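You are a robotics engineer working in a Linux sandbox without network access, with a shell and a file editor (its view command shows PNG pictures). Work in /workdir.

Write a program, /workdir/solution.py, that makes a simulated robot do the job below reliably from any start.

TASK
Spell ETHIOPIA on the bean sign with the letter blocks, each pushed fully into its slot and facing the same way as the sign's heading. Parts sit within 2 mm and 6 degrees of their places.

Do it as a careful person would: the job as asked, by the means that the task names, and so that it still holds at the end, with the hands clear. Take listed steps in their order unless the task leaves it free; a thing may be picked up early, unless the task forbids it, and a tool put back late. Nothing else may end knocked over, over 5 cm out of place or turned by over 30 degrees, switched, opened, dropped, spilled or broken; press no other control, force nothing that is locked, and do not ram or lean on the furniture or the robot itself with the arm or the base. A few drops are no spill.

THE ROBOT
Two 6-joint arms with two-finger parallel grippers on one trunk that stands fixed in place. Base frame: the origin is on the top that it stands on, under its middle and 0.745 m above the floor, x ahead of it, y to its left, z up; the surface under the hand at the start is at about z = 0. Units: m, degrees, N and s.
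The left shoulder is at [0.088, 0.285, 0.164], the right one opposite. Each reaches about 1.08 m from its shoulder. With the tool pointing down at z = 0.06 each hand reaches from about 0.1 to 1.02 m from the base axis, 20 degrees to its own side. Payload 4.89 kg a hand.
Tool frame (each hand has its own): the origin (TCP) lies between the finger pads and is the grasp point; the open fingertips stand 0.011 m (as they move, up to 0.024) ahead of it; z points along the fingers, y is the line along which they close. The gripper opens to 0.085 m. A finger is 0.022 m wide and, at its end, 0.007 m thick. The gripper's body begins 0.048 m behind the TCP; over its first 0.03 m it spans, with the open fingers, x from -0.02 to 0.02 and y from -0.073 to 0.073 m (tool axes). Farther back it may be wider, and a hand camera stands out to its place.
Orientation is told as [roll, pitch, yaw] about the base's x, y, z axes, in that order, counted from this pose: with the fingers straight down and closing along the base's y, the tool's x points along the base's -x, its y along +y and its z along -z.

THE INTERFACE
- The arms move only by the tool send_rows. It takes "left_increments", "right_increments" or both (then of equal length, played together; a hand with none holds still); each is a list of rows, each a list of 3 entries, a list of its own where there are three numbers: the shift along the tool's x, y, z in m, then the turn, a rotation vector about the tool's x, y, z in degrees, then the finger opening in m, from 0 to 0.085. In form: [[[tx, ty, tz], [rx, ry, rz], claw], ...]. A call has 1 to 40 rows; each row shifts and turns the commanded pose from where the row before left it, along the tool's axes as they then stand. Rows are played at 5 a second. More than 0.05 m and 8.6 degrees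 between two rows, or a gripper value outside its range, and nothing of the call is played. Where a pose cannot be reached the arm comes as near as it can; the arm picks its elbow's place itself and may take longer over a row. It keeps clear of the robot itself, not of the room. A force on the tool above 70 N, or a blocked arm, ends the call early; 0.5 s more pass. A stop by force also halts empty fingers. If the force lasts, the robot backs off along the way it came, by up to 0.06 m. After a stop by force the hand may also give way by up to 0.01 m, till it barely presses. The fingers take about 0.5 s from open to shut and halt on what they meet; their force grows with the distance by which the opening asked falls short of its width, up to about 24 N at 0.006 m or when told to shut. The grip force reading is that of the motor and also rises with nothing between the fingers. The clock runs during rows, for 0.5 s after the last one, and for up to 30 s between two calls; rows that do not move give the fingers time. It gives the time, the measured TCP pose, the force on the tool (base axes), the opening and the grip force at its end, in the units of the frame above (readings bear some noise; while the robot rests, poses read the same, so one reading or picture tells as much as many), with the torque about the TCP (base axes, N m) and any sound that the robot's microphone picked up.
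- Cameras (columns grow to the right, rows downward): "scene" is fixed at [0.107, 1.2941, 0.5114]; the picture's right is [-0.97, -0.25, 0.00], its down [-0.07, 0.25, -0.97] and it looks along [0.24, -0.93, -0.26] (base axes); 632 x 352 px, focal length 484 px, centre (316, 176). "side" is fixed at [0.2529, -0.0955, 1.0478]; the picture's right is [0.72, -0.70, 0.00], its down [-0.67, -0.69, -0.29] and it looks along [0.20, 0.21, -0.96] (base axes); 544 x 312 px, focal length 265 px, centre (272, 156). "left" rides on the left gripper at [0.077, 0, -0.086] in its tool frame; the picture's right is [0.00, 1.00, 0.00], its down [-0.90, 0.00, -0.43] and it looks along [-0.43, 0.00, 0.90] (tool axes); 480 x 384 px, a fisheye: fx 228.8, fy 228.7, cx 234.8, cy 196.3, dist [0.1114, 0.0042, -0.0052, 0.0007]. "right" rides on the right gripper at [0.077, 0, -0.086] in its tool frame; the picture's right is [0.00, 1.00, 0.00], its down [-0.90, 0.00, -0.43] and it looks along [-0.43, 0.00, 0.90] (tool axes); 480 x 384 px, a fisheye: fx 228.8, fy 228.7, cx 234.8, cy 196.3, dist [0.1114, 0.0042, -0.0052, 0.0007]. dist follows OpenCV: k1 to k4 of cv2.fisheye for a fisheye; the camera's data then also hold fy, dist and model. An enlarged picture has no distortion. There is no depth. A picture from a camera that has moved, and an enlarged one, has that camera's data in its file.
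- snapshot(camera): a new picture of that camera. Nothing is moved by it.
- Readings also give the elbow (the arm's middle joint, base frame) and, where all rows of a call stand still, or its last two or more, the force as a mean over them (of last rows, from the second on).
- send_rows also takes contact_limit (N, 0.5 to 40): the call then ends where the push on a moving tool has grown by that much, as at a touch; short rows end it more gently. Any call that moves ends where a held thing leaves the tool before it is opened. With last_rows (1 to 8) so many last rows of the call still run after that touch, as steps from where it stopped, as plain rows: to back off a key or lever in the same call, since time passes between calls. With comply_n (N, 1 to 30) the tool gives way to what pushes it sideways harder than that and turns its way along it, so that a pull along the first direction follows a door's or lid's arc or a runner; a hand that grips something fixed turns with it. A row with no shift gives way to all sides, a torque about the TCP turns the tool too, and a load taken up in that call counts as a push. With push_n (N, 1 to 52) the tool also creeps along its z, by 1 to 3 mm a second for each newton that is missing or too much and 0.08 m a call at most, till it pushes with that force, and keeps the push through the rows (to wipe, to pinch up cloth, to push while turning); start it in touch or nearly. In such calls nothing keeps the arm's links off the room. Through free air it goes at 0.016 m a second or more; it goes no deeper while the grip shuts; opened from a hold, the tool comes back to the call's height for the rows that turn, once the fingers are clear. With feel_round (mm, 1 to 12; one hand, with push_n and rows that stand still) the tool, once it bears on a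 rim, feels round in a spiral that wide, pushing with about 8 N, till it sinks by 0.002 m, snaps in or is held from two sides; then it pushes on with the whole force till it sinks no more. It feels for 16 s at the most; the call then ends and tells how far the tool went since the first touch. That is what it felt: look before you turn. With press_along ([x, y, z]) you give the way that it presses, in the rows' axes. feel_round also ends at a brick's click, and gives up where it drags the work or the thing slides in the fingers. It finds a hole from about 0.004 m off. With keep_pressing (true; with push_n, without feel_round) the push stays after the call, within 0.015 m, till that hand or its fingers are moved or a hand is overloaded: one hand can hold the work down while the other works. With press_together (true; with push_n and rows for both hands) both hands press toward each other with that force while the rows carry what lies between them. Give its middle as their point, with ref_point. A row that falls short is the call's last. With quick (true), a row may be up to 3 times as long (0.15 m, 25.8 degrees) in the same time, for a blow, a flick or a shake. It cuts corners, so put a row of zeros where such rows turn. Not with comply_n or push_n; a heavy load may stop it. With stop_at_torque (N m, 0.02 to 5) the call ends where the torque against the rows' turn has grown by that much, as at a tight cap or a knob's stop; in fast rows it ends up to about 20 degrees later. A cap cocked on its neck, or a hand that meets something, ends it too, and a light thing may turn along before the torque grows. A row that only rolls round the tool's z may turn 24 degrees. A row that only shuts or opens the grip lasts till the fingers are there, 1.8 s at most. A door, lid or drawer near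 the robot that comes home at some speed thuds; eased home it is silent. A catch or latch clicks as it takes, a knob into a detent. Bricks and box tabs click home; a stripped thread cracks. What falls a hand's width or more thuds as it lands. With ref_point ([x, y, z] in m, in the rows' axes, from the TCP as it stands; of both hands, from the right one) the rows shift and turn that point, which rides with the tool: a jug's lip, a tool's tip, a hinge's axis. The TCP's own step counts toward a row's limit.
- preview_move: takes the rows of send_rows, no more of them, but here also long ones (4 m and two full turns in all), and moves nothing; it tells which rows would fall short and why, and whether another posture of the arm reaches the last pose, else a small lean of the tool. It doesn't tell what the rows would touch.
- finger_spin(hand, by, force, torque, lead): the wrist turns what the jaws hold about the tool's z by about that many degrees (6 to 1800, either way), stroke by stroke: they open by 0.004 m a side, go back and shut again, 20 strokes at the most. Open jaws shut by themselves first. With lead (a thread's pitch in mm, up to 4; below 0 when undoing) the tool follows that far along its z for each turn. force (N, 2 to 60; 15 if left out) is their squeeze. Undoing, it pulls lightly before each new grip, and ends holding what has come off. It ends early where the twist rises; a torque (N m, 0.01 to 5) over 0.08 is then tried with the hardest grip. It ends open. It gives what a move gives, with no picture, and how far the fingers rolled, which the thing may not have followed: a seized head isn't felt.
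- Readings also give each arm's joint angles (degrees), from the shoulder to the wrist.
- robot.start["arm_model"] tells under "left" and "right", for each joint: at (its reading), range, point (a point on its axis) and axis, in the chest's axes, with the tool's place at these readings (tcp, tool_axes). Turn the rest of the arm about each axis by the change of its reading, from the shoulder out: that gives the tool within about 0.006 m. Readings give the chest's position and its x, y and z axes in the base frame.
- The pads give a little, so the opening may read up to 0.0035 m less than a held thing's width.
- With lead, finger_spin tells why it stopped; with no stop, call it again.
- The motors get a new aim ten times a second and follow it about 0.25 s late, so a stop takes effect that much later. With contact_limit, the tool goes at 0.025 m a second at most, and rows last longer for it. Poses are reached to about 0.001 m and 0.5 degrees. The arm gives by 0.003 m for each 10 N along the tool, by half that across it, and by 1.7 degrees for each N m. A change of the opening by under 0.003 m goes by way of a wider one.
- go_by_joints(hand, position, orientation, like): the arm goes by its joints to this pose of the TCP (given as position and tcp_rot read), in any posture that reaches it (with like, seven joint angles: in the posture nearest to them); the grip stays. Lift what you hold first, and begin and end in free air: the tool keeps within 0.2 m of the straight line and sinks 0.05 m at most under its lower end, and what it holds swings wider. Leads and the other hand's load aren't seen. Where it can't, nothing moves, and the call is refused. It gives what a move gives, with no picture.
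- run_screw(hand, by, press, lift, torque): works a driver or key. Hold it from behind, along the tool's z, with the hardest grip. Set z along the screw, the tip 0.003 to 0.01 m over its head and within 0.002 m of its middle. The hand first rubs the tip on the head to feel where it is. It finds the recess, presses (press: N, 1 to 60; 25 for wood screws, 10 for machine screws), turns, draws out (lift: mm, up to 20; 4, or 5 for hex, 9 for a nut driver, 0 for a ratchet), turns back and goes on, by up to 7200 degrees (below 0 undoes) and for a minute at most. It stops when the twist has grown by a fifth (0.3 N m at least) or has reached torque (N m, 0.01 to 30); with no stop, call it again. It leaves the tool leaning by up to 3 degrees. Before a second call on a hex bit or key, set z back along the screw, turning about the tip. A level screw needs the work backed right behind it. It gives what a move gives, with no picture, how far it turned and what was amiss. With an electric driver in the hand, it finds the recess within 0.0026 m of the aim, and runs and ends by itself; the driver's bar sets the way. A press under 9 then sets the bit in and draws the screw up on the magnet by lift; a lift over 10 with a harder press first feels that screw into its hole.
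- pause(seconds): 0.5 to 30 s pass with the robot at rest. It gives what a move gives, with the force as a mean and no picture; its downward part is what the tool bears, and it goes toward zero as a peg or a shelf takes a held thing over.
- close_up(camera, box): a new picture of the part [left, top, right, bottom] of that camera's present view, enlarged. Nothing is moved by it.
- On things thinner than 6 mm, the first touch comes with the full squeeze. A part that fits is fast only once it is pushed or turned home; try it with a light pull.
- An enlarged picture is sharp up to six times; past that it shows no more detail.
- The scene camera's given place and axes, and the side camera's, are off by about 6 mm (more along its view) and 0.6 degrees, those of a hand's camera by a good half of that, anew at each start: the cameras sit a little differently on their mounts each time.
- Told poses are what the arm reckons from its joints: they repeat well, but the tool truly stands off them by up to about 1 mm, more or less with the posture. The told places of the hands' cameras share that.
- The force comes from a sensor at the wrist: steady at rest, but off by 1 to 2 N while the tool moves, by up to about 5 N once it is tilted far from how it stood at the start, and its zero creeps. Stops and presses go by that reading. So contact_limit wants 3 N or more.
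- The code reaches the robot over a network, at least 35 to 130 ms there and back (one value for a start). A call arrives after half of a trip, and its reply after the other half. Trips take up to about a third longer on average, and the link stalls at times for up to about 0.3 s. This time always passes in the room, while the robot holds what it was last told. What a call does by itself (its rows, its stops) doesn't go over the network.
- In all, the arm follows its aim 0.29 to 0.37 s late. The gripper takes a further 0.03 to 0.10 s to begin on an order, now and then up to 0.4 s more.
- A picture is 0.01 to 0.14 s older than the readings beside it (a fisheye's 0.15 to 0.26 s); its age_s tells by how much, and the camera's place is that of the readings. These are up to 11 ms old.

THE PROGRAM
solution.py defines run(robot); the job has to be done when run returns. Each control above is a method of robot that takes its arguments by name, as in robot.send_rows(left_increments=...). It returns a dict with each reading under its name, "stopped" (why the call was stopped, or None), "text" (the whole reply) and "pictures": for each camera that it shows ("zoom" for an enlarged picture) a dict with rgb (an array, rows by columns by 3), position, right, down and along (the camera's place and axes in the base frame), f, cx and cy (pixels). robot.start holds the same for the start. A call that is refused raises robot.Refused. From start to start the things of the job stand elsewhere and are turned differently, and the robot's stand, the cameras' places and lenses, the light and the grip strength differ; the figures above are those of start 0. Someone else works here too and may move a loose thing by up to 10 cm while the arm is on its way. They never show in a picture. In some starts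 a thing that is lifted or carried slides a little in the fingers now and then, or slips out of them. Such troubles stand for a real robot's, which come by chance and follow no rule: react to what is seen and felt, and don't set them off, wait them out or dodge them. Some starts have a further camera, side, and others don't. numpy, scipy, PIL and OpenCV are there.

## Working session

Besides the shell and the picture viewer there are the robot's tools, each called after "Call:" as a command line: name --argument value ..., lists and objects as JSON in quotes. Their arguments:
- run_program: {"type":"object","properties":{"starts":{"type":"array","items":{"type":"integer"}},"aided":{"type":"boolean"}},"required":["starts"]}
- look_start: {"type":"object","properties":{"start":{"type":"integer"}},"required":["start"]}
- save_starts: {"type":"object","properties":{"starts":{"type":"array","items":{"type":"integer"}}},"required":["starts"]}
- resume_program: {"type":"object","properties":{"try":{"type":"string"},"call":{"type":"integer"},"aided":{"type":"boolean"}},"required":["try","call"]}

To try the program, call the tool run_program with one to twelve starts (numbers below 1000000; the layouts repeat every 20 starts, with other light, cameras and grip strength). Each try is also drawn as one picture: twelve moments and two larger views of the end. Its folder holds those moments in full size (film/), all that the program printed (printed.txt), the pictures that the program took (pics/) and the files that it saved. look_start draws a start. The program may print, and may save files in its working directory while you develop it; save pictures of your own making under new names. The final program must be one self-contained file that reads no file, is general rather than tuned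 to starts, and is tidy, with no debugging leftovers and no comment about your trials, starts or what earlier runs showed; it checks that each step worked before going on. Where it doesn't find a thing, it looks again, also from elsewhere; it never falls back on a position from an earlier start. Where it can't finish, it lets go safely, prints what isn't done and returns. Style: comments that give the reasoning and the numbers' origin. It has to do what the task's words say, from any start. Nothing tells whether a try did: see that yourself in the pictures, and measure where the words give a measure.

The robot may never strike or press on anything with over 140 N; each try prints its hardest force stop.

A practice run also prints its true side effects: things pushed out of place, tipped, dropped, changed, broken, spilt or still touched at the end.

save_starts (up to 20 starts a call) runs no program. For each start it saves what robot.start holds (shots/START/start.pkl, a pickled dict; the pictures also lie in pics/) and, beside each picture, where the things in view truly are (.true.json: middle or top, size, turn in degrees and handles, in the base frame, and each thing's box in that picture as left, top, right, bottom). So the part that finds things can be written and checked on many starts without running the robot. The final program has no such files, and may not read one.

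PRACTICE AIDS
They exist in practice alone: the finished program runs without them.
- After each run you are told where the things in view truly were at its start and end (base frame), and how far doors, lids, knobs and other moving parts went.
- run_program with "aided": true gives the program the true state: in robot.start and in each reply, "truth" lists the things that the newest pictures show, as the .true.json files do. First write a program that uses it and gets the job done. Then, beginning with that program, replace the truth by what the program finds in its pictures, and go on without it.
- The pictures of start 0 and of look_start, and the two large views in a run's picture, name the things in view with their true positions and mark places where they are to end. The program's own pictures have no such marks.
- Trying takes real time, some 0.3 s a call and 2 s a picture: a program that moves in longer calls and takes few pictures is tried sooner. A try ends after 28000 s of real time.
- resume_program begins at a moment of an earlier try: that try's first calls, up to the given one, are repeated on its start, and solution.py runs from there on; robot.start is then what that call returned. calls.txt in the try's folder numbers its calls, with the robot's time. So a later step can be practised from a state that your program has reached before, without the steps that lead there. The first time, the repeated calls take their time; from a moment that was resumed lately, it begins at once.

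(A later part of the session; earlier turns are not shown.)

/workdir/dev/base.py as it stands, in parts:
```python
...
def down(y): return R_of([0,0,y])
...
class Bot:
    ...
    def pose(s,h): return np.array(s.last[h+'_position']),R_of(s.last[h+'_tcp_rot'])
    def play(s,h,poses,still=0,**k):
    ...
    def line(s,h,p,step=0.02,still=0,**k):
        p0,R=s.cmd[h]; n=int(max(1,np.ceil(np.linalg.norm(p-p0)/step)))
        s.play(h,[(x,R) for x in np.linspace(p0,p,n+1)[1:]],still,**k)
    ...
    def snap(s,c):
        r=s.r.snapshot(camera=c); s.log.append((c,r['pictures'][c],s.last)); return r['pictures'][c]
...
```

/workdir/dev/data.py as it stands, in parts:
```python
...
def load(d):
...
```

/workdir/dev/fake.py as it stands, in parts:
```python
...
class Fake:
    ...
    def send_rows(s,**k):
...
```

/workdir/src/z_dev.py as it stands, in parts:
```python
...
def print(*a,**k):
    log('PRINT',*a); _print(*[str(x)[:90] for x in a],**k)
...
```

```bash
cd /workdir && cat src/d_rig.py src/e_grips.py
```

```text
# --------------------------------------------------------------------------
# Driving the robot
# --------------------------------------------------------------------------

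ROW_SHIFT, ROW_TURN, CALL_ROWS = 0.048, 8.4, 40   # just inside send_rows' limits
ROOM_MARGIN = 0.015                               # kept between an arm and all else
TALLEST = 0.103                                   # the top of a seated letter
TRAVEL_HEIGHT = 0.195                             # a carried block clears that by 28 mm
SHUT = 0.0


def steps_between(start, goal, step):
    """Poses on the straight line after start, up to goal, that each fit into a row."""
    shift, turn = goal[:3, 3] - start[:3, 3], turn_between(start, goal)
    count = int(max(np.linalg.norm(shift) / step, np.linalg.norm(turn) / ROW_TURN)) + 1
    return [shifted(start @ rotation(turn, part), part * shift) for part in np.arange(1, count + 1) / count]


def even_steps(hand, start, goal):
    """The fewest even steps of the joints that each fit into a row."""
    count = 1
    while True:
        path = np.linspace(start, goal, count + 1)
        poses = [forward(hand, joints)[0] for joints in path]
        excess = np.max([apart(a, b) / [ROW_SHIFT - 0.002, ROW_TURN - 0.4] for a, b in itertools.pairwise(poses)])
        if excess <= 1:
            return list(path[1:])
        count = max(count + 1, int(count * excess))


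def raised(tool):
    return shifted(tool, Z * max(0, TRAVEL_HEIGHT - tool[2, 3]))


def backed(tool, distance):
    return tool @ pose(-distance * Z)


class Rig:
    """The robot: its readings, its pictures, and moves that are checked for room.

    Each move starts from the measured pose, and so makes up for the play of
    about 1 mm that the move before it has left."""

    def __init__(self, robot):
        self.robot, self.state = robot, robot.start
        self.opening = {hand: OPEN for hand in HANDS}
        self.mount = {hand: np.eye(4) for hand in HANDS}
        self.offset = {hand: np.zeros(3) for hand in HANDS}
        # These views only serve to work out where a camera would show a point.
        self.lens = {hand: self.view(hand, robot.start["pictures"][hand]) for hand in HANDS}
        # Until the sign tells where the wall is, only the space that the
        # hands started in is known to be free.
        hands = np.vstack([arm_spheres(hand, self.joints(hand))[3] for hand in HANDS])
        self.wall = np.max(hands[:, 0] + hands[:, 3]) + ROOM_MARGIN

    def tool(self, hand):
        turn = Rotation.from_euler("xyz", self.state[hand + "_tcp_rot"], degrees=True)
        return pose(self.state[hand + "_position"] + self.offset[hand], turn.as_matrix() @ np.diag([-1.0, 1.0, -1.0]))

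    def joints(self, hand):
        return np.delete(self.state[hand + "_joint angles"], 2)   # the third is a dummy

    def width(self, hand):
        return self.state[hand + "_gripper_width"]

    def gripper_boxes(self, hand):
        return placed(self.tool(hand), finger_boxes(self.width(hand)) + WRIST_BOXES)

    def call(self, control, **arguments):
        try:
            return getattr(self.robot, control)(**arguments)
        except self.robot.Refused as refusal:
            raise Setback(f"the robot refused {control}: {refusal}") from None

    # ---- pictures

    def view(self, hand, picture, other_hand=()):
        return View(hand, picture, self.tool(hand), self.width(hand), self.mount[hand], self.offset[hand], other_hand)

    def as_for_lens(self, hand, tool, points):
        """Points that lie to the lens view as these lie to the hand at this pose."""
        return apply(self.lens[hand].tool @ np.linalg.inv(tool), points)

    def look(self, hand, close_at=None):
        """A picture from this hand's camera: all of it, or a block's surroundings enlarged."""
        if close_at is None:
            picture = self.call("snapshot", camera=hand)["pictures"][hand]
        else:
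            lens, point = self.lens[hand], self.as_for_lens(hand, self.tool(hand), close_at)
            # 45 mm all round, but enlarged six times at most: more shows no more.
            half = round(np.clip(0.045 * lens.picture["f"] / np.linalg.norm(point - lens.eye), 40, 120))
            middle = np.clip(lens.project(point), half, np.array(lens.shade.shape[1::-1]) - half).astype(int)
            corners = [*(middle - half).tolist(), *(middle + half).tolist()]
            picture = self.call("close_up", camera=hand, box=corners)["pictures"]["zoom"]
        return self.view(hand, picture, self.gripper_boxes(OTHER[hand]))

    # ---- room

    def has_room(self, hand, joints, other_joints=PARKED, hands_meet=False, floor=-np.inf):
        """Whether the arm clears the wall, the trunk, itself and the other arm.

        The hand must keep above the floor given, the rest above all blocks."""
        inner, forearm, wrist, tool = arm_spheres(hand, joints, self.opening[hand] == SHUT)
        other = arm_spheres(OTHER[hand], other_joints, self.opening[OTHER[hand]] == SHUT)
        arm = np.vstack([forearm, wrist])
        outer = np.vstack([arm, tool])
        gaps = [self.wall - np.max(outer[:, 0] + outer[:, 3]),
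                np.min(arm[:, 2] - arm[:, 3]) - TALLEST, np.min(tool[:, 2] - tool[:, 3]) - floor,
                gap(np.vstack([inner, outer]), np.vstack([TRUNK, *other[:3]])),
                gap(np.vstack([inner, arm if hands_meet else outer]), other[3]),
                gap(np.vstack([wrist, tool]), inner),
                gap(tool[6:], forearm)]   # the first six are the gripper's body, next to the wrist
        return min(gaps) > ROOM_MARGIN

    def reaches(self, hand, tool, **room):
        """Whether the arm can safely take this pose, coming down from travel height."""
        postures = [inverse(hand, tool), inverse(hand, raised(tool))]
        return all(joints is not None and self.has_room(hand, joints, **room) for joints in postures)

    def route(self, hand, tool):
        """Poses that lead through free air to this one, or None.

        The straight line comes first, turning as evenly moving joints would, so
        that the arm keeps its posture. Then come the arcs of even joints, if
        need be by way of postures drawn in toward the shoulder."""
        start, goal, other = self.joints(hand), inverse(hand, tool), self.joints(OTHER[hand])
        if goal is None:
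            return None
        even, middle, drawn_in = even_steps(hand, start, goal), (start + goal) / 2, [-5, 105, 100, 90]
        line = np.linspace(self.tool(hand)[:3, 3], tool[:3, 3], len(even) + 1)[1:]
        straight = [inverse(hand, pose(point, forward(hand, joints)[0][:3, :3])) for point, joints in zip(line, even)]
        detours = [[], [np.r_[middle[0], drawn_in, middle[5]]]]
        detours += [[np.r_[start[0], first, start[5]], np.r_[goal[0], second, goal[5]]]
                    for first, second in itertools.product((drawn_in, PARKED[1:5]), repeat=2)]
        arcs = ([joints for a, b in itertools.pairwise([start, *detour, goal]) for joints in even_steps(hand, a, b)]
                for detour in detours)
        for path in itertools.chain([straight], arcs):
            if (all(joints is not None and self.has_room(hand, joints, other, floor=TALLEST) for joints in path)
                    and np.abs(np.diff([start, *path], axis=0)).max() < 30):   # no joint may flip round
                return [forward(hand, joints)[0] for joints in path]
        return None

    # ---- moves

    def play(self, hand, waypoints, step=ROW_SHIFT, rest=0, **options):
        """Lead the tool through these poses and rest; returns why it stopped early, or None."""
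        poses = [self.tool(hand)]
        for waypoint in waypoints:
            poses += steps_between(poses[-1], waypoint, step)
        rows = [[(np.linalg.inv(a) @ b)[:3, 3].tolist(), turn_between(a, b).tolist(), self.opening[hand]]
                for a, b in itertools.pairwise(poses + poses[-1:] * rest)]
        for first in range(0, len(rows), CALL_ROWS):
            self.state = self.call("send_rows", **{hand + "_increments": rows[first:first + CALL_ROWS]}, **options)
            if self.state["stopped"]:
                return self.state["stopped"]
        return None

    def move(self, hand, *waypoints, step=0.03):
        """Go through free air, and rest for a row so that a picture is sharp."""
        stopped = self.play(hand, waypoints, step, rest=1)
        missed = apart(self.tool(hand), waypoints[-1])[0]
        if stopped or missed > 0.012:
            raise Setback(stopped or f"the {hand} hand fell short by {missed * 1000:.0f} mm")

    def touch(self, hand, tool, newtons):
        """Go slowly toward a pose till the push has grown by so much; returns the way left."""
        self.play(hand, [tool], 0.004, contact_limit=newtons)
        return apart(self.tool(hand), tool)[0]

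    def fingers(self, hand, opening):
        self.opening[hand] = opening
        self.play(hand, [], rest=1)   # such a row lasts till the fingers are there

    def rise(self, hand):
        if self.tool(hand)[2, 3] < TRAVEL_HEIGHT - 0.003:
            self.move(hand, raised(self.tool(hand)))

    def travel(self, hand, tool, opening=None):
        """Go up, across and down to a pose; the fingers move only once they are up."""
        self.rise(hand)
        route = self.route(hand, raised(tool))
        if route is None:
            raise Setback(f"there is no free way for the {hand} arm")
        if opening is not None:
            self.opening[hand] = opening
        self.move(hand, *route[:-1], raised(tool), tool, step=ROW_SHIFT)

    def parked(self, hand):
        return np.abs(self.joints(hand) - PARKED).max() < 3

    def park(self, hand):
        if not self.parked(hand):
            self.travel(hand, forward(hand, PARKED)[0], OPEN)

    def alone(self, hand, tool, opening=None):
        """Travel, with the other arm out of the way first."""
        self.park(OTHER[hand])
        self.travel(hand, tool, opening)


# --------------------------------------------------------------------------
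# The ways to grip a block
# --------------------------------------------------------------------------

# Plans are compared by a cost. Going straight to the slot costs nothing; these
# are the costs of the other ways to get there.
PASSED_ON, SET_DOWN = 3, 6
STEEPEST = 50   # leaning further, the gripper's body comes down to the table

# The tool's pose in the block's frame, the width between the pads, the cost of
# the shortest way to the slot that the grip allows, and the whole cost.
Grip = collections.namedtuple("Grip", "tool width way cost")


def lean(tool):
    return np.degrees(np.arccos(np.clip(-tool[2, 2], -1, 1)))


def all_grips():
    """Grips across a block's thickness, width or length from all sides, cheapest first."""
    pad = plane_grid(pose(), 0.0105, 0.018, 0.0015).reshape(-1, 3)[:, :2] - [0, 0.01875]   # 22 x 37.5 mm
    grips = []
    for closing, width, middle, face in [(Y, 0.016, 0 * Z, BODY), (X, 0.036, 0 * Z, BODY),
                                         (Z, 0.058, -0.006 * Z, TENON[1])]:
        for angle, aside, depth in itertools.product(range(0, 360, 15), (0, 0.005, -0.005, 0.012, -0.012),
                                                     (0.018, 0.0135, 0.009)):
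            z = rotation(closing, angle)[:3, :3] @ (-Z if closing is not Z else Y)
            x = np.cross(closing, z)
            tips = aside * x + (depth - np.abs(z) @ BODY) * z
            on_pad = tips + pad @ [x, z]
            touching = on_pad[(np.abs(on_pad) <= face).all(axis=1)]
            area = len(touching) * 1.5 ** 2   # mm^2: 400 at the most
            if area < 90:
                continue
            # From the top the block goes straight into a slot. From elsewhere
            # it can be passed on if the pads leave its upper half free.
            way = (SET_DOWN if closing is Z else 0 if z[2] < -0.8
                   else PASSED_ON if z[2] > -0.6 and touching[:, 2].max() < 0.001 else SET_DOWN)
            cost = way + 3 * max(0, 1 - area / 400) + abs((angle + 45) % 90 - 45) / 30 + 0.5 * (closing is not Y)
            position = middle + tips - tip_ahead(width) * z
            grips += [Grip(pose(position, axes_from(z, side * x)), width, way, cost) for side in (1, -1)]
    return sorted(grips, key=lambda grip: grip.cost)


GRIPS = all_grips()
TOP_GRIPS = [grip for grip in GRIPS if grip.tool[2, 2] < -0.99 and grip.width < 0.02]
RELEASE = 0.012   # the fingers open by this much to let go


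def room_to_grip(tool, width, blocks, fixtures):
    """The best opening with which to come down, and the room that it leaves a finger.

    Room is what is less: the gap to the block inside, or to other things
    outside. Fixtures cannot be knocked over, so they count as 2.5 mm further."""
    best = (-np.inf, None)
    for inside in (0.007, 0.005, 0.0035, 0.0025):
        if inside > best[0]:
            opening = round(width + 2 * inside, 4)
            # The tips swing forward as they shut.
            points = apply(backed(tool, tip_ahead(opening) - tip_ahead(width)), gripper_points(opening))
            hard = clearance(points, fixtures)
            room = min(inside, clearance(points, blocks), hard + 0.0025) if hard > 0.001 else -np.inf
            best = max(best, (room, opening), key=lambda option: option[0])
    return best[::-1]


def between_pads(in_hand, width):
    """A measured pose of a held block, made to agree with the pads that hold it."""
    closing = np.argmax(np.abs(in_hand[1, :3]))
    y = np.eye(3)[closing] * np.sign(in_hand[1, closing])
    z = in_hand[2, :3] - y * (y @ in_hand[2, :3])
    tool = np.linalg.inv(in_hand)
    tool[:3, :3] = axes_from(z, np.cross(y, z))
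    tool[closing, 3] = BODY[closing] - width / 2   # off the middle only if the tenon is between them
    return np.linalg.inv(tool)
```

```bash
cd /workdir && head -70 runs/008_start0/dev.txt; ls runs/008_start0/pics | wc -l; ls dev runs
```

```text
  56.3 #34 PLAN O left 0.00 0 0.0160 0.0300 0.00
  70.5 #36 again O [0.57 0.57] [0.0002 0.10]
  76.5 #41 held 0.53 [0.53 0.52 0.43] [0.0012 1.38]
  83.0 #43 held 0.58 [0.58 0.58 0.58] [0.0025 2.70]
  88.2 #47 miss [-0.56 -0.35 11.25]
  90.9 #50 held 0.57 [0.56 0.56 0.57] [0.0019 1.61]
  96.0 #54 miss [-0.36 -0.26 11.08]
  98.7 #57 held 0.57 [0.57 0.57 0.57] [0.0014 3.03]
 103.8 #61 miss [-0.56 0.13 12.38]
 106.5 #64 held 0.58 [0.58 0.58 0.57] [0.0015 2.91]
 111.8 #68 miss [0.54 0.32 10.74]
 114.5 #71 held 0.58 [0.58 0.57 0.57] [0.0013 3.02]
 119.5 #75 miss [0.34 0.52 11.85]
 122.2 #78 held 0.57 [0.57 0.57 0.57] [0.0016 3.07]
 127.3 #82 miss [0.74 -0.75 12.24]
 130.1 #85 held 0.59 [0.59 0.58 0.57] [0.0017 2.87]
 135.1 #89 miss [0.24 0.0105 13.00]
 137.8 #92 held 0.57 [0.57 0.56 0.56] [0.0015 2.94]
 143.1 #96 miss [0.44 0.58 10.34]
 145.8 #99 held 0.56 [0.56 0.56 0.55] [0.0015 2.82]
 150.9 #103 miss [0.44 0.70 12.63]
 153.6 #106 held 0.57 [0.57 0.57 0.56] [0.0016 3.22]
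 158.8 #110 miss [-0.56 -0.53 11.72]
 160.3 #111 PRINT Looking again: the O does not go into its slot
 214.6 #144 PLAN I right 0.00 0 0.0160 0.0300 0.00
 226.3 #146 again I [0.64 0.64] [0.0005 3.74]
 232.3 #151 held 0.52 [0.52 0.52 0.38] [0.0020 1.66]
 239.8 #153 held 0.63 [0.63 0.63 0.50] [0.0028 2.72]
 246.6 #158 home [0.0381 0.64 0.39] [-0.30 0.20 0.60]
 249.2 #161 again I [0.67 0.67] [0.0002 0.10]
 249.2 #161 PLAN O right 0.0000 0 0.0160 0.0300 0.0000
 253.0 #163 again O [0.58 0.58] [0.0003 0.47]
 259.6 #168 held 0.49 [0.49 0.47 0.39] [0.0024 4.68]
 259.6 #168 PRINT Looking again: the held block is not to be made out
 311.7 #201 PLAN P left 0.00 0 0.0160 0.0300 0.00
 325.1 #203 again P [0.58 0.58] [0.0010 2.12]
 331.3 #208 held 0.59 [0.59 0.59 0.52] [0.0008 1.02]
 338.4 #210 held 0.59 [0.58 0.59 0.58] [0.0028 2.61]
 343.6 #214 miss [-0.85 -0.25 10.37]
 346.3 #217 held 0.59 [0.58 0.59 0.59] [0.0017 2.91]
 351.5 #221 miss [-0.85 -0.31 10.66]
 354.3 #224 held 0.60 [0.60 0.60 0.59] [0.0020 2.78]
 359.3 #228 miss [0.05 -0.19 12.44]
 362.0 #231 held 0.60 [0.60 0.58 0.59] [0.0019 2.18]
 367.2 #235 miss [0.05 0.31 10.28]
 369.9 #238 held 0.59 [0.59 0.59 0.59] [0.0015 2.79]
 375.2 #242 miss [0.35 -0.22 11.90]
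 378.0 #245 held 0.60 [0.59 0.60 0.59] [0.0016 2.65]
 383.2 #249 miss [-0.55 0.0362 10.53]
 386.0 #252 held 0.60 [0.60 0.59 0.59] [0.0015 2.91]
 391.0 #256 miss [0.15 0.29 12.35]
 393.7 #259 held 0.59 [0.59 0.58 0.58] [0.0021 0.71]
 399.0 #263 miss [0.75 0.0281 10.50]
 401.8 #266 held 0.59 [0.59 0.59 0.59] [0.0025 0.70]
 406.8 #270 miss [-0.65 0.34 13.21]
 409.5 #273 held 0.60 [0.60 0.59 0.59] [0.0019 3.08]
 414.6 #277 miss [-0.35 -0.51 11.15]
 416.1 #278 PRINT Looking again: the P does not go into its slot
 470.6 #311 PLAN O right 0.00 0 0.0160 0.0300 0.00
 482.0 #313 again O [0.57 0.57] [0.0002 0.31]
 488.2 #318 held 0.47 [0.47 0.43 0.28] [0.0013 2.11]
 488.2 #318 PRINT Looking again: the held block is not to be made out
 540.8 #351 PLAN P left 0.00 0 0.0160 0.0300 0.00
 552.2 #353 again P [0.52 0.52] [0.0008 1.77]
 558.5 #358 held 0.50 [0.50 0.48 0.36] [0.0011 1.67]
 558.5 #358 PRINT Looking again: the held block is not to be made out
 611.0 #391 PLAN P right 0.00 0 0.0160 0.0300 0.00
 622.3 #393 again P [0.57 0.57] [0.0004 1.36]
 628.5 #398 held 0.54 [0.54 0.54 0.44] [0.0008 1.21]
 632.2 #400 held 0.61 [0.61 0.60 0.50] [0.0011 2.81]
650
dev:
base.py
build.sh
cal0.py
data.py
fake.py
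kin0.py
mont.py
t_cal.py
t_cal2.py
t_det.py
t_det2.py
t_det3.py
t_err.py
t_faces.py
t_mosaic.py
tools_dump.py

runs:
002_start4
003_start0
004_start0
005_start0
005_start13
005_start15
005_start17
005_start4
005_start8
006_start0
007_start21
007_start22
007_start23
007_start25
007_start26
007_start27
007_start29
007_start30
007_start31
007_start32
007_start34
007_start36
008_start0
008_start21
```

```bash
cd /workdir && cat dev/data.py dev/base.py dev/mont.py; python3 - <<'E'
import pickle
c=pickle.load(open('runs/008_start0/calls.pkl','rb'))
for i in range(33,52):
    n,k,r=c[i]
    print(i+1,n,{a:(len(b) if isinstance(b,list) and a.endswith('increments') else b) for a,b in k.items()},r.get('left_position'),r.get('left_tcp_rot'),r.get('left_gripper_width'),list(r.get('pictures',{})), 'truth' in r and len(r['truth']))
print(c[40][2].keys())
print(c[40][2].get('truth'))
E
ls runs/008_start0/pics | sed -n 30,90p | tr '\n' ' '
```

```text
import sys,pickle,glob,os,re,numpy as np
sys.path.insert(0,'/workdir'); sys.path.insert(0,'/workdir/dev')
import solution as S, kin0
DIRS=sorted(glob.glob('/workdir/runs/005_*')+glob.glob('/workdir/runs/007_*'),key=lambda d:int(d.split('start')[1])%20)
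def num(d): return int(d.split('start')[1])
def load(d):
    L=pickle.load(open(d+'/log.pkl','rb'))
    V=[S.View(h,p,T,0.085,np.eye(4),np.zeros(3)) for h,tag,p,T in L['log']]
    c=d+'/cal.pkl'
    if not os.path.exists(c):
        s0=S.find_sign(V[0]); pickle.dump({h:S.calibrate([v for v in V if v.hand==h],s0) for h in S.HANDS},open(c,'wb'))
    m=pickle.load(open(c,'rb')); sign=m['right'][0]
    for v in V: v.mount=m[v.hand][1]; v.offset=sign[:3,3]-m[v.hand][0][:3,3]
    th=[t for t in kin0.truth(num(d)%20) if 'letter' in t['name']]
    return V,sign,th
if __name__=='__main__':
    for d in DIRS:
        V,s,th=load(d); print(num(d),len(th),s[:2,3].round(4),np.degrees(np.arctan2(s[1,0],s[0,0])).round(2))
import time, pickle
import numpy as np, cv2
from scipy.spatial.transform import Rotation as Rot
DOWN=np.diag([-1.,1.,-1.]); Z=np.array([0,0,1.])
def R_of(rpy): return Rot.from_euler('xyz',rpy,degrees=True).as_matrix()@DOWN
def down(y): return R_of([0,0,y])
def fk(hand,q):
    a=np.radians(q); r=np.array([np.cos(a[0]),np.sin(a[0]),0]); l=np.array([-r[1],r[0],0])
    d=lambda t: np.sin(t)*r+np.cos(t)*Z
    base=np.array([0.06,-0.42,0.164]); sh=base+0.138*l; up=sh+0.425*d(a[1]); el=up-0.131*l
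    w1=el+0.392*d(a[1]+a[2]); w2=w1+0.127*l; ph=a[1]+a[2]-a[3]; e=d(ph+np.pi/2); w3=w2+0.1*e
    z=np.cos(a[4])*l+np.sin(a[4])*d(ph+np.pi); x=-e*np.cos(a[5])-np.cross(z,e)*np.sin(a[5])
    tcp=w3+0.242*z
    M=np.array([1,1 if hand=='right' else -1,1])
    x=x*M; z=z*M
    return tcp*M,np.c_[x,np.cross(z,x),z],np.array([base,sh,up,el,w1,w2,w3])*M
def ik(hand,p,R):
    M=np.array([1,1 if hand=='right' else -1,1]); x=R[:,0]*M; z=R[:,2]*M
    w=np.array(p)*M-0.242*z-[0.06,-0.42,0.164]
    j1=np.arctan2(w[1],w[0])-np.arcsin(0.134/np.hypot(*w[:2])); r=np.array([np.cos(j1),np.sin(j1),0]); l=np.array([-r[1],r[0],0])
    j6=np.arccos(z@l); ph=np.arctan2(-z@r,-z[2]); e=np.cos(ph)*r-np.sin(ph)*Z; w=w-0.1*e
    a,b=0.425,0.392; u,h=w@r,w[2]; j4=np.arccos((u*u+h*h-a*a-b*b)/(2*a*b)); j2=np.arctan2(u,h)-np.arctan2(b*np.sin(j4),a+b*np.cos(j4))
    return np.degrees([j1,j2,j4,j2+j4-ph,j6,np.arctan2(-x@np.cross(z,e),-x@e)])
def frame(z,x):
    z=np.array(z,float); z/=np.linalg.norm(z); x=np.array(x,float); x-=z*(x@z); x/=np.linalg.norm(x); return np.c_[x,np.cross(z,x),z]
class Bot:
    def __init__(s,robot):
        s.r=robot; s.last=robot.start; s.grip={h:s.last[h+'_gripper_width'] if s.last[h+'_gripper_width']<0.085 else 0.085 for h in ['left','right']}; s.log=[]
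        s.cmd={h:s.pose(h) for h in ['left','right']}
    def pose(s,h): return np.array(s.last[h+'_position']),R_of(s.last[h+'_tcp_rot'])
    def play(s,h,poses,still=0,**k):
        p0,R0=s.cmd[h]; rows=[]
        for p,R in poses:
            rows.append([(R0.T@(p-p0)).tolist(),Rot.from_matrix(R0.T@R).as_rotvec(degrees=True).tolist(),s.grip[h]]); p0,R0=p,R
        rows+=[[[0,0,0],[0,0,0],s.grip[h]]]*still
        for i in range(0,len(rows),40):
            s.last=s.r.send_rows(**{h+'_increments':rows[i:i+40]},**k)
            if s.last['stopped']: break
        s.cmd[h]=(p0,R0); pp,RR=s.pose(h)
        print(h,np.round(p0,4),'err',np.round((pp-p0)*1000,1),np.round(np.degrees(Rot.from_matrix(RR.T@R0).magnitude()),2),'t',s.last['t'],s.last['stopped'],'F',s.last[h+'_ft_force'],'T',s.last[h+'_wrist_torque'],'w',s.last[h+'_gripper_width'],s.last[h+'_grasp_force'],{k:v for k,v in s.last.items() if not k.startswith(('left_','right_','chest','truth','pictures','text','t','stopped'))})
        if s.last['stopped']: s.cmd[h]=s.pose(h)
    def joint(s,h,p,R,still=0):
        q0=ik(h,*s.cmd[h]); q1=ik(h,p,R); n=1
        while True:
            P=[fk(h,q)[:2] for q in np.linspace(q0,q1,n+1)]
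            if all(np.linalg.norm(a[0]-b[0])<0.048 and Rot.from_matrix(a[1].T@b[1]).magnitude()<np.radians(8.4) for a,b in zip(P,P[1:])): break
            n+=1
        s.play(h,P[1:],still)
    def line(s,h,p,step=0.02,still=0,**k):
        p0,R=s.cmd[h]; n=int(max(1,np.ceil(np.linalg.norm(p-p0)/step)))
        s.play(h,[(x,R) for x in np.linspace(p0,p,n+1)[1:]],still,**k)
    def fingers(s,h,w,n=1): s.grip[h]=w; s.play(h,[],n)
    def snap(s,c):
        r=s.r.snapshot(camera=c); s.log.append((c,r['pictures'][c],s.last)); return r['pictures'][c]
    def zoom(s,c,box):
        r=s.r.close_up(camera=c,box=[int(b) for b in box]); p=r['pictures']['zoom']; s.log.append((c+'z',p,s.last)); return p
    def truth(s,name):
        print([(t['centre'],t['yaw'],t['tilt']) for t in s.last['truth'] if name in t['name']])
import sys,cv2,numpy as np,os
def mont(files,out,cols=4,cell=480):
    ims=[]
    for f in files:
        i=cv2.imread(f) if isinstance(f,str) else f
        s=cell/max(i.shape[:2]); 
        if abs(s-1)>1e-3: i=cv2.resize(i,None,fx=s,fy=s,interpolation=cv2.INTER_AREA if s<1 else cv2.INTER_CUBIC)
        c=np.zeros((cell,cell,3),np.uint8); c[:i.shape[0],:i.shape[1]]=i[:cell,:cell]
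        if isinstance(f,str): cv2.putText(c,os.path.basename(f)[:-4],(5,15),0,0.5,(0,255,255),1)
        ims.append(c)
    while len(ims)%cols: ims.append(np.zeros_like(ims[0]))
    cv2.imwrite(out,np.vstack([np.hstack(ims[i:i+cols]) for i in range(0,len(ims),cols)]))
if __name__=='__main__': mont(sys.argv[4:],sys.argv[1],int(sys.argv[2]),int(sys.argv[3]))
34 snapshot {'camera': 'left'} None None None ['left'] 12
35 send_rows {'left_increments': 29} [0.3492, 0.1734, 0.1265] [0.1, 0.1, 114.6] 0.0304 [] 14
36 snapshot {'camera': 'left'} None None None ['left'] 14
37 send_rows {'left_increments': 2} [0.3499, 0.1723, 0.1014] [0.1, 0.1, 114.6] 0.0304 [] 14
38 send_rows {'left_increments': 7, 'contact_limit': 5} [0.3502, 0.173, 0.0768] [0.1, 0.1, 114.6] 0.0304 [] 14
39 send_rows {'left_increments': 1} [0.3502, 0.173, 0.0768] [0.1, 0.1, 114.6] 0.016 [] 14
40 send_rows {'left_increments': 5} [0.3494, 0.1721, 0.1945] [0.2, 0.1, 114.6] 0.016 [] 14
41 close_up {'camera': 'left', 'box': [158, 151, 314, 307]} None None None ['zoom'] 14
42 send_rows {'left_increments': 28} [0.3221, 0.0045, 0.194] [-0.1, -0.8, -90.1] 0.016 [] 14
43 close_up {'camera': 'left', 'box': [158, 152, 314, 308]} None None None ['zoom'] 14
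44 send_rows {'left_increments': 3} [0.2782, 0.0053, 0.1949] [0.1, -1.2, -90.1] 0.016 [] 14
45 send_rows {'left_increments': 3} [0.2774, 0.0047, 0.1397] [0.0, -1.6, -90.1] 0.016 [] 14
46 send_rows {'left_increments': 2} [0.2772, 0.0049, 0.1246] [0.0, -1.5, -90.1] 0.016 [] 14
47 send_rows {'left_increments': 6, 'contact_limit': 8} [0.277, 0.0044, 0.1205] [0.0, -1.6, -90.1] 0.016 [] 14
48 send_rows {'left_increments': 4} [0.2771, 0.0047, 0.1946] [0.0, -1.5, -90.1] 0.016 [] 14
49 send_rows {'left_increments': 3} [0.3233, 0.0048, 0.1952] [0.0, -1.5, -90.1] 0.016 [] 14
50 close_up {'camera': 'left', 'box': [158, 153, 314, 309]} None None None ['zoom'] 14
51 send_rows {'left_increments': 3} [0.2776, 0.0047, 0.1951] [-0.1, -1.1, -90.1] 0.016 [] 14
52 send_rows {'left_increments': 3} [0.2769, 0.0052, 0.1394] [0.4, -0.9, -89.6] 0.016 [] 14
dict_keys(['stopped', 'text', '2.84 times; it has an f, cx and cy of its own', 'truth', 'pictures'])
[{'name': 'letter e block', 'centre': [0.517, -0.028, 0.018], 'size': [0.036, 0.016, 0.058], 'yaw': 50.0, 'tilt': 90, 'foot_top_z': [0.0, 0.036]}, {'name': 'letter t block', 'centre': [0.514, 0.076, 0.018], 'size': [0.036, 0.016, 0.058], 'yaw': -25.0, 'tilt': 90, 'foot_top_z': [0.0, 0.036]}, {'name': 'letter h block', 'centre': [0.504, 0.26, 0.008], 'size': [0.036, 0.016, 0.058], 'yaw': -75.0, 'tilt': 90, 'foot_top_z': [0.0, 0.016]}, {'name': 'letter i block', 'centre': [0.348, 0.128, 0.041], 'size': [0.036, 0.016, 0.058], 'yaw': 161.0, 'tilt': 0, 'foot_top_z': [0.012, 0.07]}, {'name': 'letter o block', 'centre': [0.348, 0.174, 0.159], 'size': [0.036, 0.016, 0.058], 'yaw': 115.0, 'tilt': 1, 'foot_top_z': [0.13, 0.188]}, {'name': 'letter p block', 'centre': [0.359, 0.307, 0.041], 'size': [0.036, 0.016, 0.058], 'yaw': 140.0, 'tilt': 0, 'foot_top_z':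 [0.012, 0.07]}, {'name': 'letter i block', 'centre': [0.515, -0.098, 0.008], 'size': [0.036, 0.016, 0.058], 'yaw': 101.0, 'tilt': 90, 'foot_top_z': [0.0, 0.016]}, {'name': 'letter a block', 'centre': [0.522, 0.154, 0.008], 'size': [0.036, 0.016, 0.058], 'yaw': 77.0, 'tilt': 90, 'foot_top_z': [0.0, 0.016]}, {'name': 'letter k block', 'centre': [0.405, 0.186, 0.045], 'size': [0.036, 0.016, 0.058], 'yaw': -90.0, 'tilt': 0, 'foot_top_z': [0.016, 0.074]}, {'name': 'letter n block', 'centre': [0.405, 0.048, 0.045], 'size': [0.036, 0.016, 0.058], 'yaw': -90.0, 'tilt': 0, 'foot_top_z': [0.016, 0.074]}, {'name': 'bean sign', 'centre': [0.275, 0.025, 0.035], 'size': [0.37, 0.07, 0.045], 'yaw': -90.0, 'tilt': 0, 'foot_top_z': [0.012, 0.057]}, {'name': 'green parts board', 'centre': [0.335, 0.025, 0.014], 'size': [0.58, 0.25, 0.028], 'yaw': -90.0, 'tilt': 0, 'foot_top_z': [0.0, 0.028]}, {'name': 'letter c block', 'centre': [0.405, -0.136, 0.045], 'size': [0.036, 0.016, 0.058], 'yaw': -90.0, 'tilt': 0, 'foot_top_z': [0.016, 0.074]}, {'name': 'letter l block', 'centre': [0.405, -0.228, 0.045], 'size': [0.036, 0.016, 0.058], 'yaw': -90.0, 'tilt': 0, 'foot_top_z': [0.016, 0.074]}]
033_left.png 035_left.json 035_left.png 038_left.json 038_left.png 040_left.json 040_left.png 043_left.json 043_left.png 046_left.json 046_left.png 052_zoom.json 052_zoom.png 055_zoom.json 055_zoom.png 063_zoom.json 063_zoom.png 072_zoom.json 072_zoom.png 080_zoom.json 080_zoom.png 088_zoom.json 088_zoom.png 096_zoom.json 096_zoom.png 1003_zoom.json 1003_zoom.png 1009_left.json 1009_left.png 1011_left.json 1011_left.png 1013_left.json 1013_left.png 1015_left.json 1015_left.png 1017_left.json 1017_left.png 1019_left.json 1019_left.png 1021_left.json 1021_left.png 1024_right.json 1024_right.png 1026_right.json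 1026_right.png 1029_right.json 1029_right.png 1031_right.json 1031_right.png 1033_right.json 1033_right.png 1035_right.json 1035_right.png 1037_right.json 1037_right.png 1040_left.json 1040_left.png 1045_zoom.json 1045_zoom.png 104_zoom.json 104_zoom.png 
```

```bash
cd /workdir && P=runs/008_start0/pics; python3 dev/mont.py /tmp/m.png 3 480 $P/046_left.png $P/052_zoom.png $P/055_zoom.png $P/063_zoom.png $P/072_zoom.png $P/080_zoom.png; python3 - <<'E'
import pickle
c=pickle.load(open('runs/008_start0/calls.pkl','rb'))
for i in range(38,112):
    n,k,r=c[i]
    if n=='send_rows' and 'contact_limit' in k: print(i+1,r.get('left_position'),r.get('left_tcp_rot'),r['left_ft_force'],r['left_wrist_torque'],[(t['centre'],t['yaw'],t['tilt']) for t in r['truth'] if 'letter o' in t['name']])
E
```

```text
47 [0.277, 0.0044, 0.1205] [0.0, -1.6, -90.1] [-0.4, 0.0, 0.8] [0.03, 0.07, 0.01] [([0.276, 0.002, 0.085], -90.0, 1)]
54 [0.2772, 0.0045, 0.1201] [-0.2, -1.0, -90.1] [-1.6, 0.1, 1.3] [0.03, -0.03, 0.0] [([0.276, 0.003, 0.085], -90.0, 1)]
61 [0.2785, 0.0047, 0.1214] [0.2, -1.0, -89.6] [0.0, -0.2, 0.9] [-0.01, -0.01, 0.0] [([0.278, 0.003, 0.086], -90.0, 1)]
68 [0.2766, 0.005, 0.1198] [-0.1, -1.6, -90.2] [0.2, 0.7, 1.6] [0.01, 0.05, 0.01] [([0.276, 0.003, 0.084], -90.0, 1)]
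75 [0.2779, 0.0037, 0.1206] [-0.1, -1.3, -90.0] [-0.1, 0.6, 1.6] [0.04, 0.05, 0.01] [([0.277, 0.002, 0.085], -90.0, 1)]
82 [0.2783, 0.0061, 0.1216] [0.3, -1.7, -90.0] [0.1, -0.4, 1.1] [0.04, -0.04, 0.0] [([0.278, 0.004, 0.086], -90.0, 1)]
89 [0.2808, 0.0048, 0.1218] [0.0, -2.2, -90.0] [0.0, -0.6, 1.0] [0.06, -0.04, 0.01] [([0.28, 0.002, 0.086], -90.0, 1)]
96 [0.275, 0.0053, 0.1192] [0.3, -1.7, -90.0] [0.2, 0.5, 0.2] [0.05, -0.01, -0.01] [([0.275, 0.003, 0.084], -90.0, 1)]
103 [0.278, 0.0022, 0.1215] [0.0, -1.6, -90.0] [0.1, -0.4, 0.5] [0.06, 0.01, 0.0] [([0.277, 0.0, 0.086], -90.0, 1)]
110 [0.277, 0.0069, 0.1204] [0.1, -1.7, -90.0] [-0.4, -0.6, 1.5] [0.04, 0.04, 0.01] [([0.277, 0.005, 0.085], -90.0, 1)]
```

View /tmp/m.png

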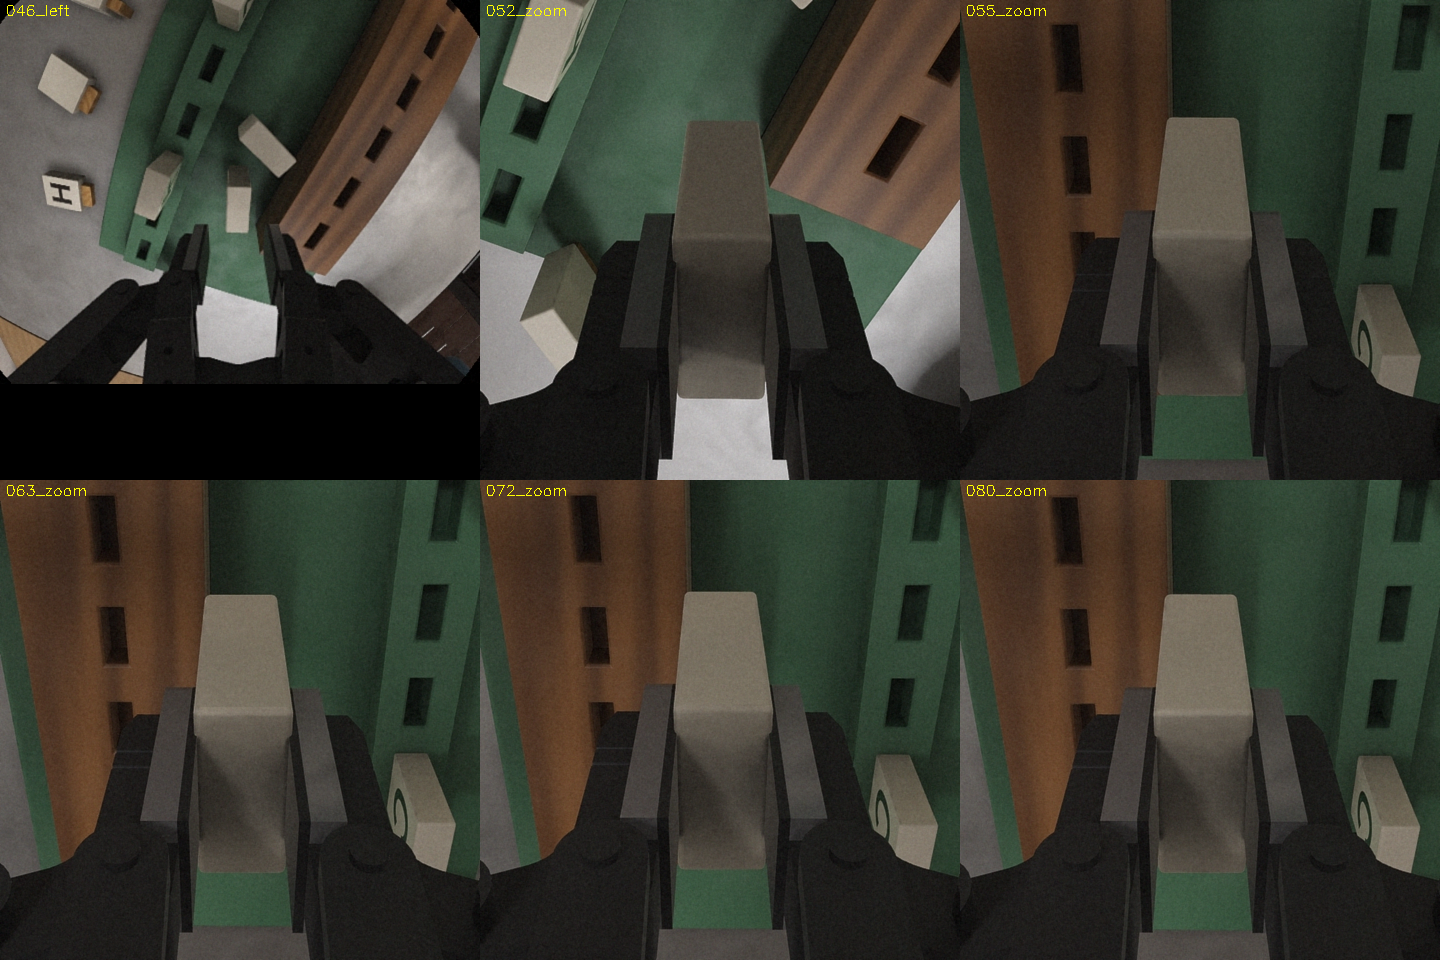

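```bash
cd /workdir && sed -n 40,50p runs/008_start0/calls.txt && cat dev/base.py > solution.py && cat >> solution.py <<'E'
def run(robot):
    b=Bot(robot); h='left'; b.grip[h]=0.0
    p0,R0=b.pose(h); R=down(-90)
    base=np.array([0.2762,0.0058,0.109])
    tr=lambda: [(t['centre'],t['yaw'],t['tilt']) for t in b.last['truth'] if 'letter o' in t['name'] or 'bean' in t['name']]
    import builtins
    out=open('out.txt','w')
    for dx,dy,w,n in [(0,0,5,12),(1.5,1.5,5,12),(-2.5,0,5,12),(0,3.5,5,12),(-3,-3,6,12),(4.5,0,6,12)]:
        p=base+[dx/1000,dy/1000,0]
        b.cmd[h]=b.pose(h); b.play(h,[(b.pose(h)[0]*[1,1,0]+[0,0,0.14],R)],1)
        b.cmd[h]=b.pose(h); b.play(h,[(p+[0,0,0.017],R)],1)
        b.cmd[h]=b.pose(h); b.line(h,p-[0,0,0.005],0.004,contact_limit=8)
        print('OFF',dx,dy,'touch at',(b.pose(h)[0]-p).round(4),tr(),file=out)
        t0=b.last['t']
        b.last=robot.send_rows(left_increments=[[[0,0,0],[0,0,0],0.0]]*2,push_n=n,feel_round=w)
        print('   felt',(b.pose(h)[0]-p).round(4),round(b.last['t']-t0,1),b.last['stopped'],b.last['left_ft_force'],tr(),file=out)
        print('   ',[l for l in b.last['text'].split('\n') if not l.startswith(('left_','right_','chest'))],{k:v for k,v in b.last.items() if not k.startswith(('left_','right_','chest','truth','pictures','text'))},file=out)
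        b.snap('left')
    out.close()
import builtins
_p=print
def print(*a,**k):
    if 'file' in k: _p(*a,**k)
E
```

```text
40 76.5 s send_rows
41 76.6 s close_up
42 83.0 s send_rows
43 83.1 s close_up
44 84.5 s send_rows
45 85.8 s send_rows
46 86.8 s send_rows
47 88.2 s send_rows
48 89.6 s send_rows
49 90.9 s send_rows
50 91.0 s close_up
```

Call:
resume_program --try "008_start0" --call 45 --aided true

```text
start 0: the program ran to its end; ended at 158 s after 30 calls; force stops 0; side effects: letter o1 is still touched; picture: runs/009_start0/film.png
truly, at the start (base frame, m): letter e block middle [0.517, -0.028, 0.018], turned 50.0 degrees; letter t block middle [0.514, 0.076, 0.018], turned -25.0 degrees; letter h block middle [0.504, 0.26, 0.008], turned -75.0 degrees; letter i block middle [0.348, 0.128, 0.041], turned 161.0 degrees; letter o block middle [0.347, 0.174, 0.041], turned 112.0 degrees; letter p block middle [0.359, 0.307, 0.041], turned 140.0 degrees; letter i block middle [0.515, -0.098, 0.008], turned 101.0 degrees; letter a block middle [0.522, 0.154, 0.008], turned 77.0 degrees; letter c block middle [0.405, -0.136, 0.045], turned -90.0 degrees; letter l block middle [0.405, -0.228, 0.045], turned -90.0 degrees; letter n block middle [0.405, 0.048, 0.045], turned -90.0 degrees; letter k block middle [0.405, 0.186, 0.045], turned -90.0 degrees
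truly, at the end (base frame, m): letter e block middle [0.517, -0.028, 0.018], turned 50.0 degrees; letter t block middle [0.514, 0.076, 0.018], turned -25.0 degrees; letter h block middle [0.504, 0.26, 0.008], turned -75.0 degrees; letter i block middle [0.348, 0.128, 0.041], turned 161.0 degrees; letter o block middle [0.276, 0.003, 0.074], turned -90.0 degrees; letter p block middle [0.359, 0.307, 0.041], turned 140.0 degrees; letter i block middle [0.515, -0.098, 0.008], turned 101.0 degrees; letter a block middle [0.522, 0.154, 0.008], turned 77.0 degrees; bean sign middle [0.275, 0.025, 0.035], turned -90.0 degrees; green parts board middle [0.335, 0.025, 0.014], turned -90.0 degrees; letter n block middle [0.405, 0.048, 0.045], turned -90.0 degrees; letter c block middle [0.405, -0.136, 0.045], turned -90.0 degrees; letter k block middle [0.405, 0.186, 0.045], turned -90.0 degrees; letter l block middle [0.405, -0.228, 0.045], turned -90.0 degrees
```

```bash
cd /workdir && cat runs/009_start0/out.txt | cut -c1-700
```

```text
OFF 0 0 touch at [-0.0006 -0.0007  0.0101] [([0.275, 0.004, 0.084], -90.0, 0), ([0.275, 0.025, 0.035], -90.0, 0)]
   felt [-0.0027  0.001  -0.0002] 17.0 stopped in row 2 (left hand): it sank and bears again, or is held from two sides; the commanded pose is now the measured one [1.5, -1.3, 0.6] [([0.274, 0.005, 0.075], -90.0, 3), ([0.275, 0.025, 0.035], -90.0, 0)]
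    ['t: 106.4', "left joints allow a turn about the tool's z of: [130.0, -210.0]", 'the left tool went since the first touch: [-0.0023, 0.0015, -0.0008]', 'stopped in row 2 (left hand): it sank and bears again, or is held from two sides; the commanded pose is now the measured one'] {'stopped': 'stopped in row 2 (left hand): it sank and bears again, or is held from two sides; the commanded pose is now the measured one', 't': 106.4, "left joints allow a turn about the tool's z of": [130.0, -210.0], 'the left tool went since the first touch': [-0.0023, 0.0015, -0.0008], 'stopped in row 2 (left hand)': 'it sank and bears again, or is held from two sides; the commanded pose is now the measured o
OFF 1.5 1.5 touch at [ 0.0005 -0.0005  0.0111] [([0.278, 0.005, 0.086], -90.0, 1), ([0.275, 0.025, 0.035], -90.0, 0)]
   felt [-0.0026 -0.0016 -0.0012] 5.0 stopped in row 2 (left hand): it sank and bears again, or is held from two sides; the commanded pose is now the measured one [0.1, 0.3, 1.0] [([0.275, 0.004, 0.074], -90.0, 0), ([0.275, 0.025, 0.035], -90.0, 0)]
    ['t: 115.0', "left joints allow a turn about the tool's z of: [130.0, -220.0]", 'the left tool went since the first touch: [-0.0031, -0.0013, -0.0124]', 'stopped in row 2 (left hand): it sank and bears again, or is held from two sides; the commanded pose is now the measured one'] {'stopped': 'stopped in row 2 (left hand): it sank and bears again, or is held from two sides; the commanded pose is now the measured one', 't': 115.0, "left joints allow a turn about the tool's z of": [130.0, -220.0], 'the left tool went since the first touch': [-0.0031, -0.0013, -0.0124], 'stopped in row 2 (left hand)': 'it sank and bears again, or is held from two sides; the commanded pose is now the measured
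OFF -2.5 0 touch at [ 0.0008 -0.0005 -0.0015] [([0.274, 0.004, 0.074], -90.0, 0), ([0.275, 0.025, 0.035], -90.0, 0)]
   felt [ 0.0033 -0.0017 -0.0016] 6.6 stopped in row 2 (left hand): it sank and bears again, or is held from two sides; the commanded pose is now the measured one [-0.5, 0.8, 1.7] [([0.276, 0.003, 0.074], -90.0, 2), ([0.275, 0.025, 0.035], -90.0, 0)]
    ['t: 125.9', "left joints allow a turn about the tool's z of: [130.0, -220.0]", 'the left tool went since the first touch: [0.0026, -0.0014, 0.0]', 'stopped in row 2 (left hand): it sank and bears again, or is held from two sides; the commanded pose is now the measured one'] {'stopped': 'stopped in row 2 (left hand): it sank and bears again, or is held from two sides; the commanded pose is now the measured one', 't': 125.9, "left joints allow a turn about the tool's z of": [130.0, -220.0], 'the left tool went since the first touch': [0.0026, -0.0014, 0.0], 'stopped in row 2 (left hand)': 'it sank and bears again, or is held from two sides; the commanded pose is now the measured one'}
OFF 0 3.5 touch at [0.0004 0.0001 0.0099] [([0.276, 0.008, 0.086], -90.0, 0), ([0.275, 0.025, 0.035], -90.0, 0)]
   felt [ 0.     -0.0039 -0.0027] 7.9 stopped in row 2 (left hand): it sank and bears again, or is held from two sides; the commanded pose is now the measured one [0.3, -0.2, 2.0] [([0.275, 0.004, 0.074], -91.0, 1), ([0.275, 0.025, 0.035], -90.0, 0)]
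    ['t: 137.5', "left joints allow a turn about the tool's z of: [130.0, -220.0]", 'the left tool went since the first touch: [-0.0003, -0.004, -0.0124]', 'stopped in row 2 (left hand): it sank and bears again, or is held from two sides; the commanded pose is now the measured one'] {'stopped': 'stopped in row 2 (left hand): it sank and bears again, or is held from two sides; the commanded pose is now the measured one', 't': 137.5, "left joints allow a turn about the tool's z of": [130.0, -220.0], 'the left tool went since the first touch': [-0.0003, -0.004, -0.0124], 'stopped in row 2 (left hand)': 'it sank and bears again, or is held from two sides; the commanded pose is now the measured o
OFF -3 -3 touch at [0.0006 0.0004 0.0083] [([0.273, 0.002, 0.085], -90.0, 0), ([0.275, 0.025, 0.035], -90.0, 0)]
   felt [ 0.0019  0.0019 -0.0031] 4.9 stopped in row 2 (left hand): it sank and bears again, or is held from two sides; the commanded pose is now the measured one [0.9, 0.2, 1.8] [([0.275, 0.003, 0.074], -90.0, 0), ([0.275, 0.025, 0.035], -90.0, 0)]
    ['t: 146.1', "left joints allow a turn about the tool's z of: [130.0, -220.0]", 'the left tool went since the first touch: [0.0012, 0.0015, -0.0115]', 'stopped in row 2 (left hand): it sank and bears again, or is held from two sides; the commanded pose is now the measured one'] {'stopped': 'stopped in row 2 (left hand): it sank and bears again, or is held from two sides; the commanded pose is now the measured one', 't': 146.1, "left joints allow a turn about the tool's z of": [130.0, -220.0], 'the left tool went since the first touch': [0.0012, 0.0015, -0.0115], 'stopped in row 2 (left hand)': 'it sank and bears again, or is held from two sides; the commanded pose is now the measured one
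OFF 4.5 0 touch at [ 0.0003 -0.0002  0.0087] [([0.281, 0.004, 0.086], -90.0, 0), ([0.275, 0.025, 0.035], -90.0, 0)]
   felt [-0.0037 -0.0012 -0.0033] 8.4 stopped in row 2 (left hand): it sank and bears again, or is held from two sides; the commanded pose is now the measured one [-0.3, 0.5, 1.2] [([0.276, 0.003, 0.074], -90.0, 1), ([0.275, 0.025, 0.035], -90.0, 0)]
    ['t: 158.2', "left joints allow a turn about the tool's z of: [130.0, -220.0]", 'the left tool went since the first touch: [-0.0043, -0.0007, -0.0122]', 'stopped in row 2 (left hand): it sank and bears again, or is held from two sides; the commanded pose is now the measured one'] {'stopped': 'stopped in row 2 (left hand): it sank and bears again, or is held from two sides; the commanded pose is now the measured one', 't': 158.2, "left joints allow a turn about the tool's z of": [130.0, -220.0], 'the left tool went since the first touch': [-0.0043, -0.0007, -0.0122], 'stopped in row 2 (left hand)': 'it sank and bears again, or is held from two sides; the commanded pose is now the measured
```

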